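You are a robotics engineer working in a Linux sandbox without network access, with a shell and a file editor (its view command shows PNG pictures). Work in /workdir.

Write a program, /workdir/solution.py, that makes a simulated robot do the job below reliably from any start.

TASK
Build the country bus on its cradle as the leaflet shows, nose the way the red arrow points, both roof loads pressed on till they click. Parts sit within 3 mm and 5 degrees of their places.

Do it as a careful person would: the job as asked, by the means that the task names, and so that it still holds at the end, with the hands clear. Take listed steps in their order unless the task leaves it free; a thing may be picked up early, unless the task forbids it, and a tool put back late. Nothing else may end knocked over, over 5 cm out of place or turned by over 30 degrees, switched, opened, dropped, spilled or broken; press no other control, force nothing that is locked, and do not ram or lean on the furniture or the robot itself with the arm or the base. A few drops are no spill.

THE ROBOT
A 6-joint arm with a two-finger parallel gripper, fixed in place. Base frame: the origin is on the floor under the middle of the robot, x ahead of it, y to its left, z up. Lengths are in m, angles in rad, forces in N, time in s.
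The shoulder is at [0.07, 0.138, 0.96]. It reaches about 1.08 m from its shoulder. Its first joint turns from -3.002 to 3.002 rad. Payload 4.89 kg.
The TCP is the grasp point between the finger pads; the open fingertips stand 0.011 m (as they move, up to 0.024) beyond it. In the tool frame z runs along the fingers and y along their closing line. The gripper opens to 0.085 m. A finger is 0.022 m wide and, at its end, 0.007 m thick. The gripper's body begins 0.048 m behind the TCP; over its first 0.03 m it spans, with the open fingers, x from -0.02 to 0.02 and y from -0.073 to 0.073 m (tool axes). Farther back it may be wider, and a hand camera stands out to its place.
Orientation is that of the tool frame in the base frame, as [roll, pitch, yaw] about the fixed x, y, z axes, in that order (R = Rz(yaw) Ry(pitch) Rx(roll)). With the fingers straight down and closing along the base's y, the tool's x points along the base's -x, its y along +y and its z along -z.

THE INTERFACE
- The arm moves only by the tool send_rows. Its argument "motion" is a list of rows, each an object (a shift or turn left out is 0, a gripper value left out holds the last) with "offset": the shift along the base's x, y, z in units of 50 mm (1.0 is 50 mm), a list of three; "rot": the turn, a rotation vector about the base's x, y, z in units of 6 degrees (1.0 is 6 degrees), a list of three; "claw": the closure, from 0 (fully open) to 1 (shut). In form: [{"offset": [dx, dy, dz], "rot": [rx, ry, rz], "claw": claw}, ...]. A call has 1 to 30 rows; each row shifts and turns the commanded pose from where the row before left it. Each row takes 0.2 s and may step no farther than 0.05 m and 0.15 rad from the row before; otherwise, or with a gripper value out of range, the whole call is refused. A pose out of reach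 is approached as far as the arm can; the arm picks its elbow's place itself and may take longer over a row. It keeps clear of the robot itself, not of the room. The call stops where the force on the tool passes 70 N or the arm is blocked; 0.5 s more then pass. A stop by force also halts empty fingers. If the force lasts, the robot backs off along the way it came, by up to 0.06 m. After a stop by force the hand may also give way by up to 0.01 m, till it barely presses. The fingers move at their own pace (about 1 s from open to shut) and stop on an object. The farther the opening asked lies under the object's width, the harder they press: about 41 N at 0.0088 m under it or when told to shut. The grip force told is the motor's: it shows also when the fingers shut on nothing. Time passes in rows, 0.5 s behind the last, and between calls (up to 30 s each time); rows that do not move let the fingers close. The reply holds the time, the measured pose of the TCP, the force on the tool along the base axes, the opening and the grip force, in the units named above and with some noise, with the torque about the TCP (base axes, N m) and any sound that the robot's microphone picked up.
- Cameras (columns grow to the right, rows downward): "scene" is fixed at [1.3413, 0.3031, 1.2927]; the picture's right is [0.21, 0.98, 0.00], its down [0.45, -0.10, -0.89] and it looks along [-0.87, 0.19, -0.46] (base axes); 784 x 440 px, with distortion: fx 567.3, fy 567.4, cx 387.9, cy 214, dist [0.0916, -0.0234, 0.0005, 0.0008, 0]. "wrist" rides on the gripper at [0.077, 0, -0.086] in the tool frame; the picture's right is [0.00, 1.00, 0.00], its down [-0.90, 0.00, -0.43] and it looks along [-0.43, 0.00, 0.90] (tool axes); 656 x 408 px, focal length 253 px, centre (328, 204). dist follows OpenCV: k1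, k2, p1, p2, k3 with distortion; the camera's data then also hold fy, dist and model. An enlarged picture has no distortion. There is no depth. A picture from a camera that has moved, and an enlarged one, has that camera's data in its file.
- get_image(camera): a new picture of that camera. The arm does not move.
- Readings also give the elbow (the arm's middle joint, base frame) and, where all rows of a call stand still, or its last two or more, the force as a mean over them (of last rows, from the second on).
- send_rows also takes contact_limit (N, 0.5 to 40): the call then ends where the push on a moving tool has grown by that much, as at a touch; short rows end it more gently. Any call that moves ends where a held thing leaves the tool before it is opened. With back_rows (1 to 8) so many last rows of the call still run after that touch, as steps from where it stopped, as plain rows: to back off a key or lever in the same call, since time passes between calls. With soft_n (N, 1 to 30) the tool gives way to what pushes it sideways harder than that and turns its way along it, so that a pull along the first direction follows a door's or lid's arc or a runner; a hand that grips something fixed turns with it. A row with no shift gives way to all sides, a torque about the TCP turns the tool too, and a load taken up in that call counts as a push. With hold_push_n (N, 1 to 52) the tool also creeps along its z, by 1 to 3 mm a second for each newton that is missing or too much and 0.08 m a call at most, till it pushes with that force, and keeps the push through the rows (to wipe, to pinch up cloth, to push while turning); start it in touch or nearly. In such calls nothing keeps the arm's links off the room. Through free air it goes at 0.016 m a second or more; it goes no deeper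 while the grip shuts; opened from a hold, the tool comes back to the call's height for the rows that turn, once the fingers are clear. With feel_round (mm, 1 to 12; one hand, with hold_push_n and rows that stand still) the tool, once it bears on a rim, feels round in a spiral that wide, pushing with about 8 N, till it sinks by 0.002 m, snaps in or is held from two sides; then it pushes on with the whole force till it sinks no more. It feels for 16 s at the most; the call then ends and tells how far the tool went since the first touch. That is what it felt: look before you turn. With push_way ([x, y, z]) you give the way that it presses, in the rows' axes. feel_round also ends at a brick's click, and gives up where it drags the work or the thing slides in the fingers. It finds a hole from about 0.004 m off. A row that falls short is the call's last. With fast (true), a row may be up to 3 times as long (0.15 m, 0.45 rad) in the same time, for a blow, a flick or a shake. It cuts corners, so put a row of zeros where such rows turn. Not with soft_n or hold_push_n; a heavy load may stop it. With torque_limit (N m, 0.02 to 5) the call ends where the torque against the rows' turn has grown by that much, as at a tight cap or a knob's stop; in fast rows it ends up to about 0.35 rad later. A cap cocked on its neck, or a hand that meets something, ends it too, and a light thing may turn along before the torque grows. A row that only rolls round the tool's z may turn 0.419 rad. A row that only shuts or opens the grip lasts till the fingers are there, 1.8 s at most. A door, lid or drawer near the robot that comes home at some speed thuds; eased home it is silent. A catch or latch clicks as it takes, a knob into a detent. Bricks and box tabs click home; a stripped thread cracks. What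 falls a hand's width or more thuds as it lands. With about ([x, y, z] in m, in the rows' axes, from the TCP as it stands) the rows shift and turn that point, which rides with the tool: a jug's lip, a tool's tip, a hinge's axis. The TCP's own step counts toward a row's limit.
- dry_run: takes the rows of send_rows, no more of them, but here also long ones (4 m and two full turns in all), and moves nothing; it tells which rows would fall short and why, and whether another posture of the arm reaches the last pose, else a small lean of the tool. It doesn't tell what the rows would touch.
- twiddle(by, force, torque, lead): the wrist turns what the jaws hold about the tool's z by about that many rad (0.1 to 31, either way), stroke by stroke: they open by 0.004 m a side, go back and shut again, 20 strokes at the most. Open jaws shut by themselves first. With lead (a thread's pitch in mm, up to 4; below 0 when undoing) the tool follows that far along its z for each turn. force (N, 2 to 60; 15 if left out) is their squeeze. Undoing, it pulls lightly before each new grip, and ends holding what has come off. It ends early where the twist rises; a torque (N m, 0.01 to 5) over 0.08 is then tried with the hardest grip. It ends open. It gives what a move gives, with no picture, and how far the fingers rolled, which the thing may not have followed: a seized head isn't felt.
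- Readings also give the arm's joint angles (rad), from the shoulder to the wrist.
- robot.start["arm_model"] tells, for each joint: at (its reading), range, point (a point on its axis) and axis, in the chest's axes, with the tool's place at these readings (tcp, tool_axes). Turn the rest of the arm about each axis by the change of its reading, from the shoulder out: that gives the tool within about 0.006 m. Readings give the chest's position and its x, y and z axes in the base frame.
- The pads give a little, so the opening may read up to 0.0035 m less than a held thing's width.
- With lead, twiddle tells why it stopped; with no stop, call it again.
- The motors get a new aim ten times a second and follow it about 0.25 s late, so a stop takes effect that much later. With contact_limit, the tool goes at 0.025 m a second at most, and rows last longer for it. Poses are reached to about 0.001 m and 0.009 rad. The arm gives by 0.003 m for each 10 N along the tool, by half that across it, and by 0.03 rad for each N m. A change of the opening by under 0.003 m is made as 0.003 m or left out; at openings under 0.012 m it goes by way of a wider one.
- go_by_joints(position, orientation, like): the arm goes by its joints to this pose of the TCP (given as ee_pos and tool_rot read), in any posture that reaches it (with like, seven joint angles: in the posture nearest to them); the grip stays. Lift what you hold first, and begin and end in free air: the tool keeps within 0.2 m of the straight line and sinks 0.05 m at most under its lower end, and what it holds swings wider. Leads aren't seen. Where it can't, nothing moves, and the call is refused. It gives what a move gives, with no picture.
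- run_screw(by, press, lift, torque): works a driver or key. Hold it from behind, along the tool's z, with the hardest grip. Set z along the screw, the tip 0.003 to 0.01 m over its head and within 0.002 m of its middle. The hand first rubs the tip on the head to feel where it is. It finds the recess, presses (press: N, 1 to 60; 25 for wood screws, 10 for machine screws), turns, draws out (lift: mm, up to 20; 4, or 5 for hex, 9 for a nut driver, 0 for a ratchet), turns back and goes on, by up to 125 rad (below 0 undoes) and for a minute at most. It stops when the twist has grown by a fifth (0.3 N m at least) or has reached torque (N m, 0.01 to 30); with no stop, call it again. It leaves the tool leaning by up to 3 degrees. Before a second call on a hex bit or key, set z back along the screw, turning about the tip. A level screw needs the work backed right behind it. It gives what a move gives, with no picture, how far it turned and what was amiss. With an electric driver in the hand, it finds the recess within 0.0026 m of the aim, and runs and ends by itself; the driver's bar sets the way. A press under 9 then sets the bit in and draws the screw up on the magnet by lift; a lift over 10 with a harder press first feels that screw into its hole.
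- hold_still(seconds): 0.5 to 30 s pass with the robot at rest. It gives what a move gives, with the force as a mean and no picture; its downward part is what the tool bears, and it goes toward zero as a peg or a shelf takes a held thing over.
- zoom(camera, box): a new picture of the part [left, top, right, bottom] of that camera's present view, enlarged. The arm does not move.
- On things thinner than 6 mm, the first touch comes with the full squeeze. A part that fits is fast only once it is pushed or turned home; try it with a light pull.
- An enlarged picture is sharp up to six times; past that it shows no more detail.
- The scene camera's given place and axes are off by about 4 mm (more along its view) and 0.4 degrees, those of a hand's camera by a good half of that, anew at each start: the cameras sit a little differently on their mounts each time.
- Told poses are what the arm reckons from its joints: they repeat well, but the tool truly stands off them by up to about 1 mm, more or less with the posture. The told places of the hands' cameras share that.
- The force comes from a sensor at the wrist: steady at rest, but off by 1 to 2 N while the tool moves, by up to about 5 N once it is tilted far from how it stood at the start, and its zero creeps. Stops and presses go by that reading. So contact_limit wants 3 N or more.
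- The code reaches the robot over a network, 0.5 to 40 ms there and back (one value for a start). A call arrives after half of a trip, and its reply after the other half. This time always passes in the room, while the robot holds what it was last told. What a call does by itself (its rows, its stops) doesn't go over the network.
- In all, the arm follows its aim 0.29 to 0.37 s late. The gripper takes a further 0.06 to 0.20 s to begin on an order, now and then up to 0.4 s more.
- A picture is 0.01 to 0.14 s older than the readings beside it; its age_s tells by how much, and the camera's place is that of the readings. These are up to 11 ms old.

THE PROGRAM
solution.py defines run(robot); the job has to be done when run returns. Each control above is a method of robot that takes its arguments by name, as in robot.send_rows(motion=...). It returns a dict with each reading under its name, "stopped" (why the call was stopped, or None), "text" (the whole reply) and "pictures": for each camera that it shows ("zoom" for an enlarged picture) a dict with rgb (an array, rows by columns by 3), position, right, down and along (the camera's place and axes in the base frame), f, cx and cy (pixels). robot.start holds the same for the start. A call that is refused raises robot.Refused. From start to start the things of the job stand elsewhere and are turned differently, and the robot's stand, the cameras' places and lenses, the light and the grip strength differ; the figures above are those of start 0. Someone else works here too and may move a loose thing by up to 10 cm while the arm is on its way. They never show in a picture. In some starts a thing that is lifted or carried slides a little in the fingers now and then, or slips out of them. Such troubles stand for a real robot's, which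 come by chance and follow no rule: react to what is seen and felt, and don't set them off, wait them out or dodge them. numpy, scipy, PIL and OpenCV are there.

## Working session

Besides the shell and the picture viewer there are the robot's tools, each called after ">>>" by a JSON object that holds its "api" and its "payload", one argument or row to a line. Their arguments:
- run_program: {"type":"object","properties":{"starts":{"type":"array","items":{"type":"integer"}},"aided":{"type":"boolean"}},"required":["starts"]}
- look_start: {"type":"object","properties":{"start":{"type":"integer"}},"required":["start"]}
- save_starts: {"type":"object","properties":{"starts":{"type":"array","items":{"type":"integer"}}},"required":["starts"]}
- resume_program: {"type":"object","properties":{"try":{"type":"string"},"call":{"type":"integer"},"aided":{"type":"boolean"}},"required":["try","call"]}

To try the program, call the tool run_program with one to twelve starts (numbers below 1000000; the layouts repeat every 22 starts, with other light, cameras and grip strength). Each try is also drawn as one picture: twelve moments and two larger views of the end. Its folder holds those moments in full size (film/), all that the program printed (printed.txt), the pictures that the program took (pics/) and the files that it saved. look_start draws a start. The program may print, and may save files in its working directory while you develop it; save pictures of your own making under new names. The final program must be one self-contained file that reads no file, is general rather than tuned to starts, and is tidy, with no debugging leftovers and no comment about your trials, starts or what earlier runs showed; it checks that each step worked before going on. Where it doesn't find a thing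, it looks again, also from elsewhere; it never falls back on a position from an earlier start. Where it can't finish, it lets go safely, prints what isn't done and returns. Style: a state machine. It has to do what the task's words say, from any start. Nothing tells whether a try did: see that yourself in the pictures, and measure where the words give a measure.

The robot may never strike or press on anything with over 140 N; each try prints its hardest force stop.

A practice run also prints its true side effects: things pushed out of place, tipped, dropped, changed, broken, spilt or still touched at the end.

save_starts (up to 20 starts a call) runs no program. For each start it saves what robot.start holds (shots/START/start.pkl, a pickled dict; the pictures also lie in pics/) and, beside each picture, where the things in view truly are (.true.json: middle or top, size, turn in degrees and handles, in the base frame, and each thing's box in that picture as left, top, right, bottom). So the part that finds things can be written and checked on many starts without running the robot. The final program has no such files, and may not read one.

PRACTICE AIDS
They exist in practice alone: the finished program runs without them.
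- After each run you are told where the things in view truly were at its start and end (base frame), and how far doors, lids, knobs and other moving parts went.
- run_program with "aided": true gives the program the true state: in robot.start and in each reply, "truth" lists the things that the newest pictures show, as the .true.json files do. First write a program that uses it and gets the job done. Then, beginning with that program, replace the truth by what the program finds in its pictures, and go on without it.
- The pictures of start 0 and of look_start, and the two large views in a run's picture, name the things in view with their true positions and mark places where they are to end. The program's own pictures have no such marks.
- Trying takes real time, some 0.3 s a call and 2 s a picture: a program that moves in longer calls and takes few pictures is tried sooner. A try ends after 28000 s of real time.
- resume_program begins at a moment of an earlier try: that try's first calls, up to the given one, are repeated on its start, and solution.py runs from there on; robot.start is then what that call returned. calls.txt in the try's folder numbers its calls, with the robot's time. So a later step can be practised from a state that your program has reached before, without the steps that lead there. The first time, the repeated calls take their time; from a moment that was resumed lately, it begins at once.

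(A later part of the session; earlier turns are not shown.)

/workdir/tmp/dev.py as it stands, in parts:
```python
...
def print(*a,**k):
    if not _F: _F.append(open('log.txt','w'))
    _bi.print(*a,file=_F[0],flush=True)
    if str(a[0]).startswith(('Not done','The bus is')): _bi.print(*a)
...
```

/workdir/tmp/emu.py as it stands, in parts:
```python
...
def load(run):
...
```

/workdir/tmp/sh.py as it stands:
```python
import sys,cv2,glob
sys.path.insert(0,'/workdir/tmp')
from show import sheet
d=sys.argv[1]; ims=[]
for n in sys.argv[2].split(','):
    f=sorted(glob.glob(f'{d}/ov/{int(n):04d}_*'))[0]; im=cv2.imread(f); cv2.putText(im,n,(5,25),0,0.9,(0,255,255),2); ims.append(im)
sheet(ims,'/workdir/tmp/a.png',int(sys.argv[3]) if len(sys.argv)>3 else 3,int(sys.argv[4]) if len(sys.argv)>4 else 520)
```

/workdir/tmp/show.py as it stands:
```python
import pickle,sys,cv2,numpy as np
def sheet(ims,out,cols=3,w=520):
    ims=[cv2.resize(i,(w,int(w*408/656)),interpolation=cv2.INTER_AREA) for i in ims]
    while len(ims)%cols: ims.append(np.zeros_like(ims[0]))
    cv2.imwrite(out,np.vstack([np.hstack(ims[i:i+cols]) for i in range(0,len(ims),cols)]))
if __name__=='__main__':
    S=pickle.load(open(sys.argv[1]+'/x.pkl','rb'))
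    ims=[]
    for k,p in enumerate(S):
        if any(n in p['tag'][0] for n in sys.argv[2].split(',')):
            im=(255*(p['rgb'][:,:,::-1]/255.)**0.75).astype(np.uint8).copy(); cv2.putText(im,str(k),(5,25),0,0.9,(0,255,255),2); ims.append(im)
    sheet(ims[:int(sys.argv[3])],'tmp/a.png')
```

View /workdir/tmp/a.png

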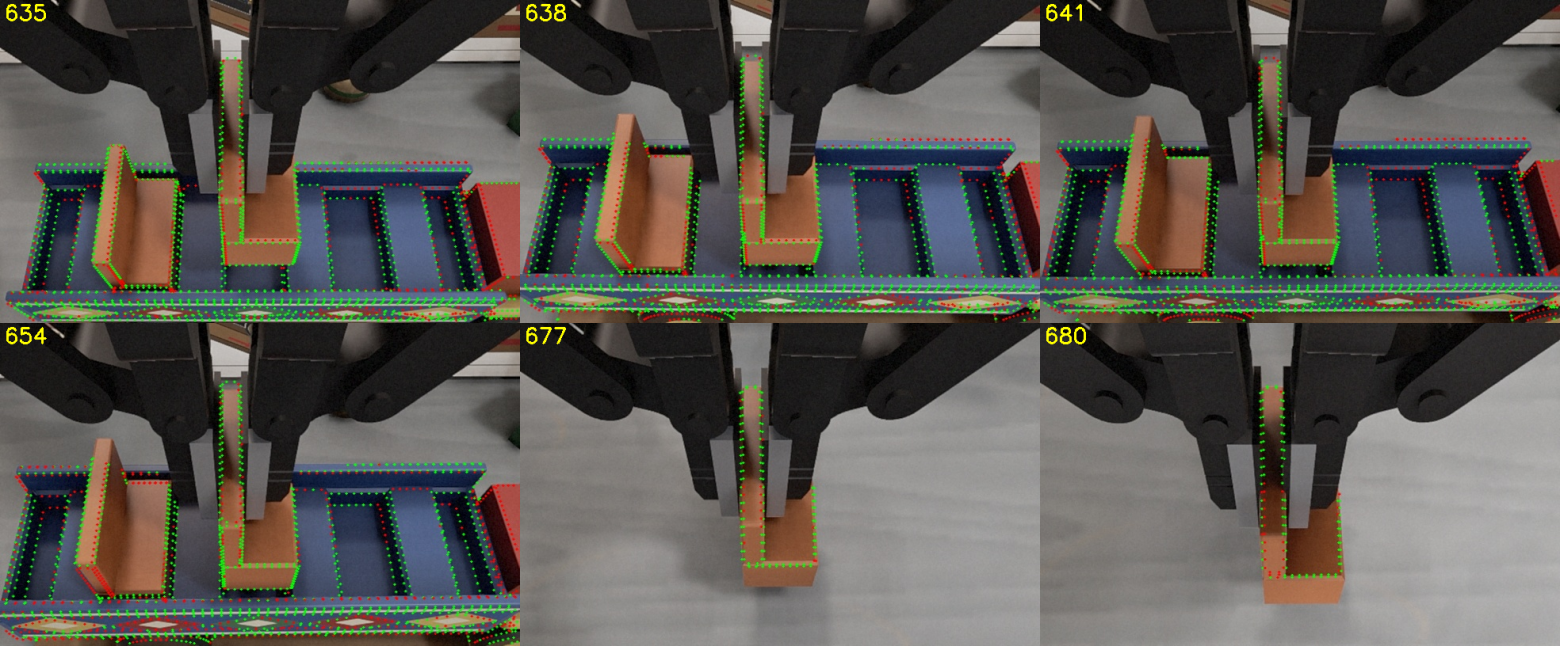

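```bash
cd /workdir; sed -n '/^def box/,/^class Lathe/p' src/10_geometry.py | head -90; ls runs/015_start10*/ov | grep -i bumper | tr '\n' ' '; grep -h -i "bumper" runs/015_start103/log.txt | cut -c1-170 | head -20
```

```text
def box(x, y, z, colour, top=0.0, foot=0.0, bevel=0.0):
    """A block in mm, chamfered round its top or foot, or with all its edges bevelled."""
    bounds, corners = np.array(spans(x, y, z), float), []
    for corner in itertools.product(*bounds):
        inward = np.sign(bounds.mean(1) - corner)
        if bevel:
            corners += [corner + inward * bevel * (1 - axis) for axis in (X, Y, Z)]
        else:
            corners += [corner + inward * (foot if inward[2] > 0 else top) * axes for axes in (X + Y, Z)]
    return [Solid(np.unique(corners, axis=0) * MM, colour)]


def pocketed(x, y, z, colour, pockets):
    """A block with square pockets (each three spans) cut from it, as a list of plain blocks."""
    blocks = [spans(x, y, z)]
    for pocket in pockets:
        pocket, rest = spans(*pocket), []
        for block in blocks:
            if any(b[1] <= p[0] or b[0] >= p[1] for b, p in zip(block, pocket)):
                rest.append(block)
                continue
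            for k in (2, 1, 0):
                (low, high), (start, end) = block[k], pocket[k]
                for span in ((low, start), (end, high)):
                    if span[1] > span[0]:
                        rest.append(block[:k] + [span] + block[k + 1:])
                block = block[:k] + [(max(low, start), min(high, end))] + block[k + 1:]
        blocks = rest
    return [solid for block in blocks for solid in box(*block, colour)]


class Lathe:
0215_insp_bumper.jpg 0241_insp_bumper.jpg 0252_held_bumper.jpg 0255_held_bumper.jpg 0261_ver_bumper.jpg 0386_insp_bumper.jpg 0402_insp_bumper.jpg 0411_held_bumper.jpg 0414_held_bumper.jpg 0417_held_bumper.jpg 0420_held_bumper.jpg 0426_ver_bumper.jpg 0529_insp_bumper.jpg 0535_insp_bumper.jpg 0544_held_bumper.jpg 0547_held_bumper.jpg 0554_held_bumper.jpg 0557_held_bumper.jpg 0560_held_bumper.jpg 0567_held_bumper.jpg 0570_held_bumper.jpg 0590_insp_bumper.jpg 0600_held_bumper.jpg 0603_held_bumper.jpg 0606_held_bumper.jpg 0611_ver_bumper.jpg 0617_insp_bumper.jpg 0639_insp_bumper.jpg 0645_insp_bumper.jpg 0651_insp_bumper.jpg 0663_insp_bumper.jpg 0669_insp_bumper.jpg 0687_insp_bumper.jpg 0693_insp_bumper.jpg 0704_insp_bumper.jpg 0716_insp_bumper.jpg 0722_insp_bumper.jpg 0740_insp_bumper.jpg 0752_insp_bumper.jpg 0765_insp_bumper.jpg 0777_insp_bumper.jpg 0789_insp_bumper.jpg 0795_insp_bumper.jpg 0808_insp_bumper.jpg 0818_insp_bumper.jpg 0830_insp_bumper.jpg 0849_insp_bumper.jpg 0861_insp_bumper.jpg 0880_insp_bumper.jpg 0892_insp_bumper.jpg 0898_insp_bumper.jpg 0904_insp_bumper.jpg 0916_insp_bumper.jpg 0934_insp_bumper.jpg 0940_insp_bumper.jpg 0952_insp_bumper.jpg 0276_insp_bumper.jpg 0301_insp_bumper.jpg 0310_held_bumper.jpg 0313_held_bumper.jpg 0319_ver_bumper.jpg 0373_insp_bumper.jpg 0379_insp_bumper.jpg 0391_insp_bumper.jpg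 0400_held_bumper.jpg 0403_held_bumper.jpg 0406_held_bumper.jpg 0409_held_bumper.jpg 0416_held_bumper.jpg 0419_held_bumper.jpg 0422_held_bumper.jpg 0428_ver_bumper.jpg 0443_insp_bumper.jpg 0452_held_bumper.jpg 0455_held_bumper.jpg 0458_held_bumper.jpg 0465_held_bumper.jpg 0468_held_bumper.jpg 0471_held_bumper.jpg 0477_ver_bumper.jpg 0492_insp_bumper.jpg 0498_insp_bumper.jpg 0507_held_bumper.jpg 0510_held_bumper.jpg 0516_ver_bumper.jpg 0806_insp_bumper.jpg 0812_insp_bumper.jpg 0824_insp_bumper.jpg 0830_insp_bumper.jpg 0841_insp_bumper.jpg 0859_insp_bumper.jpg 0865_insp_bumper.jpg 0871_insp_bumper.jpg 0877_insp_bumper.jpg 0901_insp_bumper.jpg 0913_insp_bumper.jpg 0931_insp_bumper.jpg 0937_insp_bumper.jpg 0949_insp_bumper.jpg 0955_insp_bumper.jpg 0973_insp_bumper.jpg 0979_insp_bumper.jpg 0997_insp_bumper.jpg 1009_insp_bumper.jpg 1015_insp_bumper.jpg 1021_insp_bumper.jpg 1045_insp_bumper.jpg 1051_insp_bumper.jpg 1063_insp_bumper.jpg 1081_insp_bumper.jpg 1087_insp_bumper.jpg 1093_insp_bumper.jpg 1105_insp_bumper.jpg 1111_insp_bumper.jpg 1117_insp_bumper.jpg 1127_insp_bumper.jpg 1138_insp_bumper.jpg 1162_insp_bumper.jpg 1168_insp_bumper.jpg 1180_insp_bumper.jpg 1186_insp_bumper.jpg 1204_insp_bumper.jpg 1216_insp_bumper.jpg 1222_insp_bumper.jpg 1234_insp_bumper.jpg 1240_insp_bumper.jpg 1252_insp_bumper.jpg 1258_insp_bumper.jpg 1270_insp_bumper.jpg 1276_insp_bumper.jpg 1286_insp_bumper.jpg 1301_insp_bumper.jpg 1314_insp_bumper.jpg 1327_insp_bumper.jpg 1333_insp_bumper.jpg 1339_insp_bumper.jpg 1351_insp_bumper.jpg 1361_insp_bumper.jpg 1373_insp_bumper.jpg 1386_insp_bumper.jpg 1398_insp_bumper.jpg 1404_insp_bumper.jpg 1422_insp_bumper.jpg 1439_insp_bumper.jpg 1445_insp_bumper.jpg 1451_insp_bumper.jpg 1464_insp_bumper.jpg 1476_insp_bumper.jpg 0244_insp_bumper.jpg 0268_insp_bumper.jpg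 0289_insp_bumper.jpg 0298_held_bumper.jpg 0301_held_bumper.jpg 0310_insp_bumper.jpg 0319_held_bumper.jpg 0322_held_bumper.jpg 0327_ver_bumper.jpg 0417_insp_bumper.jpg 0423_insp_bumper.jpg 0432_held_bumper.jpg 0435_held_bumper.jpg 0441_ver_bumper.jpg 0558_insp_bumper.jpg 0564_insp_bumper.jpg 0573_held_bumper.jpg 0576_held_bumper.jpg 0579_held_bumper.jpg 0585_ver_bumper.jpg 0723_insp_bumper.jpg 0855_insp_bumper.jpg [ 111.3 #116] survey  -> find cpu 20.0 cradle:0.80 rack:0.52 chassis:0.79 body:0.74 bench:0.76 bench:0.67 bench:0.70 bonnet:0.84 tail board:0.74 sack:0.85 churn:0.67 whee
[ 333.0 #244]   inspect bumper True q 0.76 [342.44 677.52 746.88] up [ 0.01 -0.    1.  ] cpu 0.4
[ 333.0 #244] plan bumper -> pick cpu 0.6 w56 c0.7+0.1+0.0 lean 1>0 open 70 seat=True
[ 343.0 #250] pick bumper -> carry cpu 0.1 opening 56.0 of 56.0
[ 347.8 #252]   forget bumper [501.35 587.05 838.66]
[ 349.7 #253] recover bumper -> find cpu 0.0 
[ 352.0 #256]   track_down bumper False lacks False cpu 0.4
[ 352.0 #256] find bumper -> review cpu 0.4 
[ 364.5 #265] review bumper -> find cpu 0.6 
[ 368.3 #268]   inspect bumper True q 0.79 [517.56 724.9  746.73] up [ 0.02 -0.    1.  ] cpu 0.4
[ 368.3 #268] plan bumper -> make_room cpu 3.2 
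[ 374.2 #271] make_room bumper -> pick cpu 1.5 
[ 389.2 #277] pick bumper -> carry cpu 0.2 opening 46.0 of 46.0
[ 397.5 #284] insert bumper -> release cpu 0.0 [-0.49  0.05  0.25  0.01  0.17 -0.18]
[ 400.9 #286] release bumper -> find cpu 0.0 
[ 404.9 #289]   inspect bumper True q 0.75 [517.84 724.91 746.65] up [ 0.02 -0.    1.  ] cpu 0.5
[ 404.9 #289] plan bumper -> pick cpu 1.8 w8 c1.6+0.1+0.1 lean 1>0 open 22 seat=False
[ 416.4 #295] pick bumper -> carry cpu 0.1 opening 8.8 of 8.2
[ 425.5 #302] insert bumper -> release cpu 0.0 [ 0.26  0.59  0.74  0.03 -0.11  0.03]
[ 428.6 #304] release bumper -> find cpu 0.0 
```

```bash
cd /workdir; python tmp/sh.py runs/015_start103 244,319,327,417,423,723 3 600; python - <<'E'
import json,glob
f=sorted(glob.glob('shots/*/pics/*scene.true.json')+glob.glob('shots/*/*scene.true.json'))[0]
d=json.load(open(f)); print(f)
for t in (d if isinstance(d,list) else d.get('things',d)):
    if isinstance(t,dict) and ('bus' in t.get('name','') or 'wheel' in t.get('name','')): print({k:v for k,v in t.items() if k!='box'})
E
```

```text
shots/0/pics/000_scene.true.json
{'name': 'bus chassis', 'centre': [0.411, 0.339, 0.759], 'size': [0.23, 0.035, 0.038], 'yaw': -145.0, 'tilt': 0, 'foot_top_z': [0.74, 0.778]}
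{'name': 'wheel set', 'centre': [0.188, 0.635, 0.76], 'size': [0.039, 0.058, 0.039], 'yaw': -131.0, 'tilt': 0, 'foot_top_z': [0.74, 0.779]}
{'name': 'wheel set', 'centre': [0.165, 0.38, 0.76], 'size': [0.039, 0.058, 0.039], 'yaw': 163.0, 'tilt': 0, 'foot_top_z': [0.74, 0.779]}
{'name': 'bus bumper', 'centre': [0.408, 0.684, 0.747], 'size': [0.026, 0.056, 0.014], 'yaw': -158.0, 'tilt': 0, 'foot_top_z': [0.74, 0.754]}
{'name': 'bus bonnet', 'centre': [0.029, 0.413, 0.754], 'size': [0.054, 0.058, 0.028], 'yaw': -157.0, 'tilt': 0, 'foot_top_z': [0.74, 0.768]}
{'name': 'bus body', 'centre': [0.753, 0.699, 0.755], 'size': [0.178, 0.058, 0.03], 'yaw': -117.0, 'tilt': 0, 'foot_top_z': [0.74, 0.77]}
{'name': 'bus bench', 'centre': [0.641, 0.714, 0.761], 'size': [0.022, 0.046, 0.042], 'yaw': -147.0, 'tilt': 0, 'foot_top_z': [0.74, 0.782]}
{'name': 'bus bench', 'centre': [0.82, 0.508, 0.761], 'size': [0.022, 0.046, 0.042], 'yaw': -51.0, 'tilt': 0, 'foot_top_z': [0.74, 0.782]}
{'name': 'bus bench', 'centre': [0.515, 0.473, 0.761], 'size': [0.022, 0.046, 0.042], 'yaw': -154.0, 'tilt': 0, 'foot_top_z': [0.74, 0.782]}
{'name': 'spare wheel', 'centre': [0.62, 0.367, 0.755], 'size': [0.012, 0.031, 0.031], 'yaw': 57.0, 'tilt': 0, 'foot_top_z': [0.74, 0.771]}
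{'name': 'bus roof', 'centre': [0.085, 0.527, 0.753], 'size': [0.188, 0.058, 0.026], 'yaw': 10.0, 'tilt': 0, 'foot_top_z': [0.74, 0.766]}
```

View /workdir/tmp/a.png

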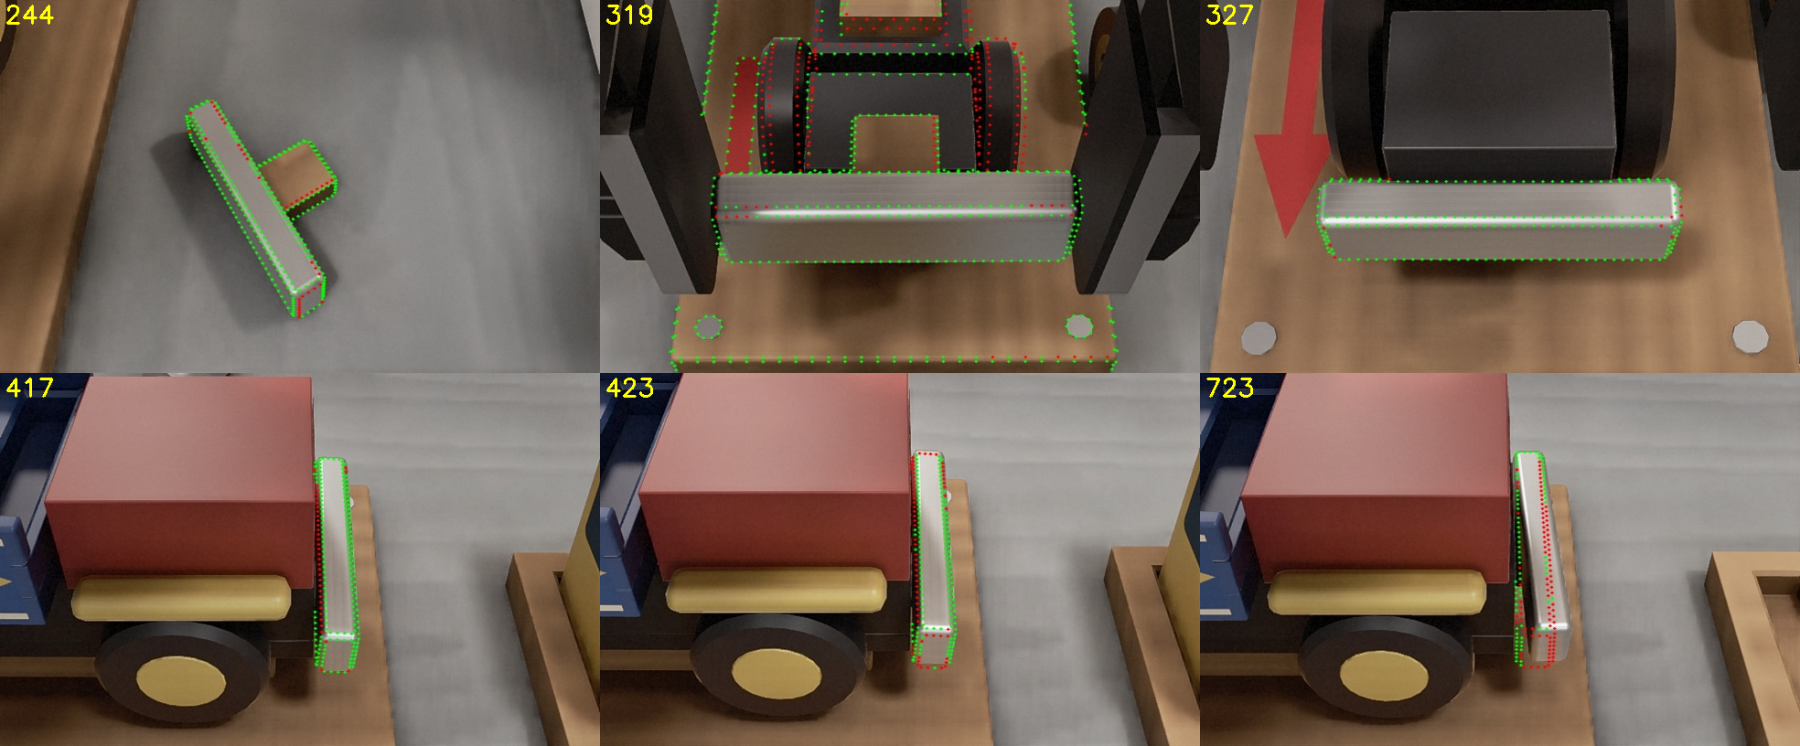

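```bash
cd /workdir; ls runs/015_start103; grep -h "review spare\|verify spare" runs/01[345]*/log.txt runs/01[34]*/printed.txt 2>/dev/null | cut -c1-150 | head; grep -h "forget" runs/015_start100/log.txt | awk '{print $4,$5,$6,$7,$8}' | sort | uniq -c | sort -rn | head -5;  grep -h "inspect bumper True" runs/015_start10[12]/log.txt | cut -c1-120 | tail -12
```

```text
calls.txt
film
film.png
log.txt
ov
pics
printed.txt
snap
solution.py
[1198.8 #767] verify spare wheel -> accept cpu 0.3 [ 0.3  -1.03  0.08  0.   -0.26  0.25] q 0.45
[ 496.4 #362] verify spare wheel -> find cpu 0.4 [-0.48  0.03 -0.3   0.01  0.03 -0.12] q 0.45
[ 783.0 #651] verify spare wheel -> accept cpu 0.3 [-0.04 -0.08  0.16 -0.   -0.11  0.24] q 0.48
[ 518.4 #391] verify spare wheel -> accept cpu 0.2 [ 0.37  0.36 -0.22 -0.    0.27  0.03] q 0.60
[ 635.7 #469]   review spare wheel [ 0.25  0.51 -0.75 -0.    0.31  0.33] col 0.90 seen 0.07
[ 588.9 #488] verify spare wheel -> accept cpu 0.3 [-0.04  0.22 -0.18 -0.   -0.01 -0.43] q 0.43
[ 708.0 #566]   review spare wheel [ 0.55  0.04 -0.57 -0.    0.21  0.2 ] col 0.99 seen 0.07
      1 forget tail board [ 648.57
      1 forget chassis [ 598.02 -330.74
      1 forget bumper [ 595.85 -431.09
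      1 forget bonnet [409.86 -49.04 845.09]
      1 forget body [ 613.25 -507.35
[ 545.3 #391]   inspect bumper True q 0.40 [390.96 673.86 781.69] up [-0.08 -0.    1.  ] cpu 4.4
[ 613.9 #443]   inspect bumper True q 0.52 [392.82 674.88 782.65] up [-0.07 -0.02  1.  ] cpu 3.8
[ 678.9 #492]   inspect bumper True q 0.48 [390.52 674.52 782.53] up [-0.08 -0.02  1.  ] cpu 4.3
[ 692.4 #498]   inspect bumper True q 0.43 [390.63 674.56 781.82] up [-0.09 -0.01  1.  ] cpu 4.2
[1102.9 #806]   inspect bumper True q 0.49 [391.78 674.96 782.25] up [-0.09  0.01  1.  ] cpu 3.8
[1195.3 #871]   inspect bumper True q 0.37 [348.01 853.89 751.79] up [-0.04  0.01  1.  ] cpu 2.2
[1203.5 #877]   inspect bumper True q 0.39 [349.11 854.07 751.01] up [-0.01  0.08  1.  ] cpu 2.2
[1431.3 #1015]   inspect bumper True q 0.44 [412.44 853.87 751.56] up [-0.03 -0.02  1.  ] cpu 1.8
[1473.4 #1045]   inspect bumper True q 0.43 [402.7  662.61 744.2 ] up [ 0.24 -0.07  0.97] cpu 2.0
[1572.6 #1111]   inspect bumper True q 0.38 [359.78 851.36 745.07] up [-0.99 -0.01 -0.12] cpu 1.9
[1583.1 #1117]   inspect bumper True q 0.42 [358.73 851.24 745.47] up [-1.    0.02 -0.1 ] cpu 2.0
[1604.0 #1127]   inspect bumper True q 0.39 [356.04 851.2  744.63] up [-1.    0.01 -0.1 ] cpu 1.8
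```

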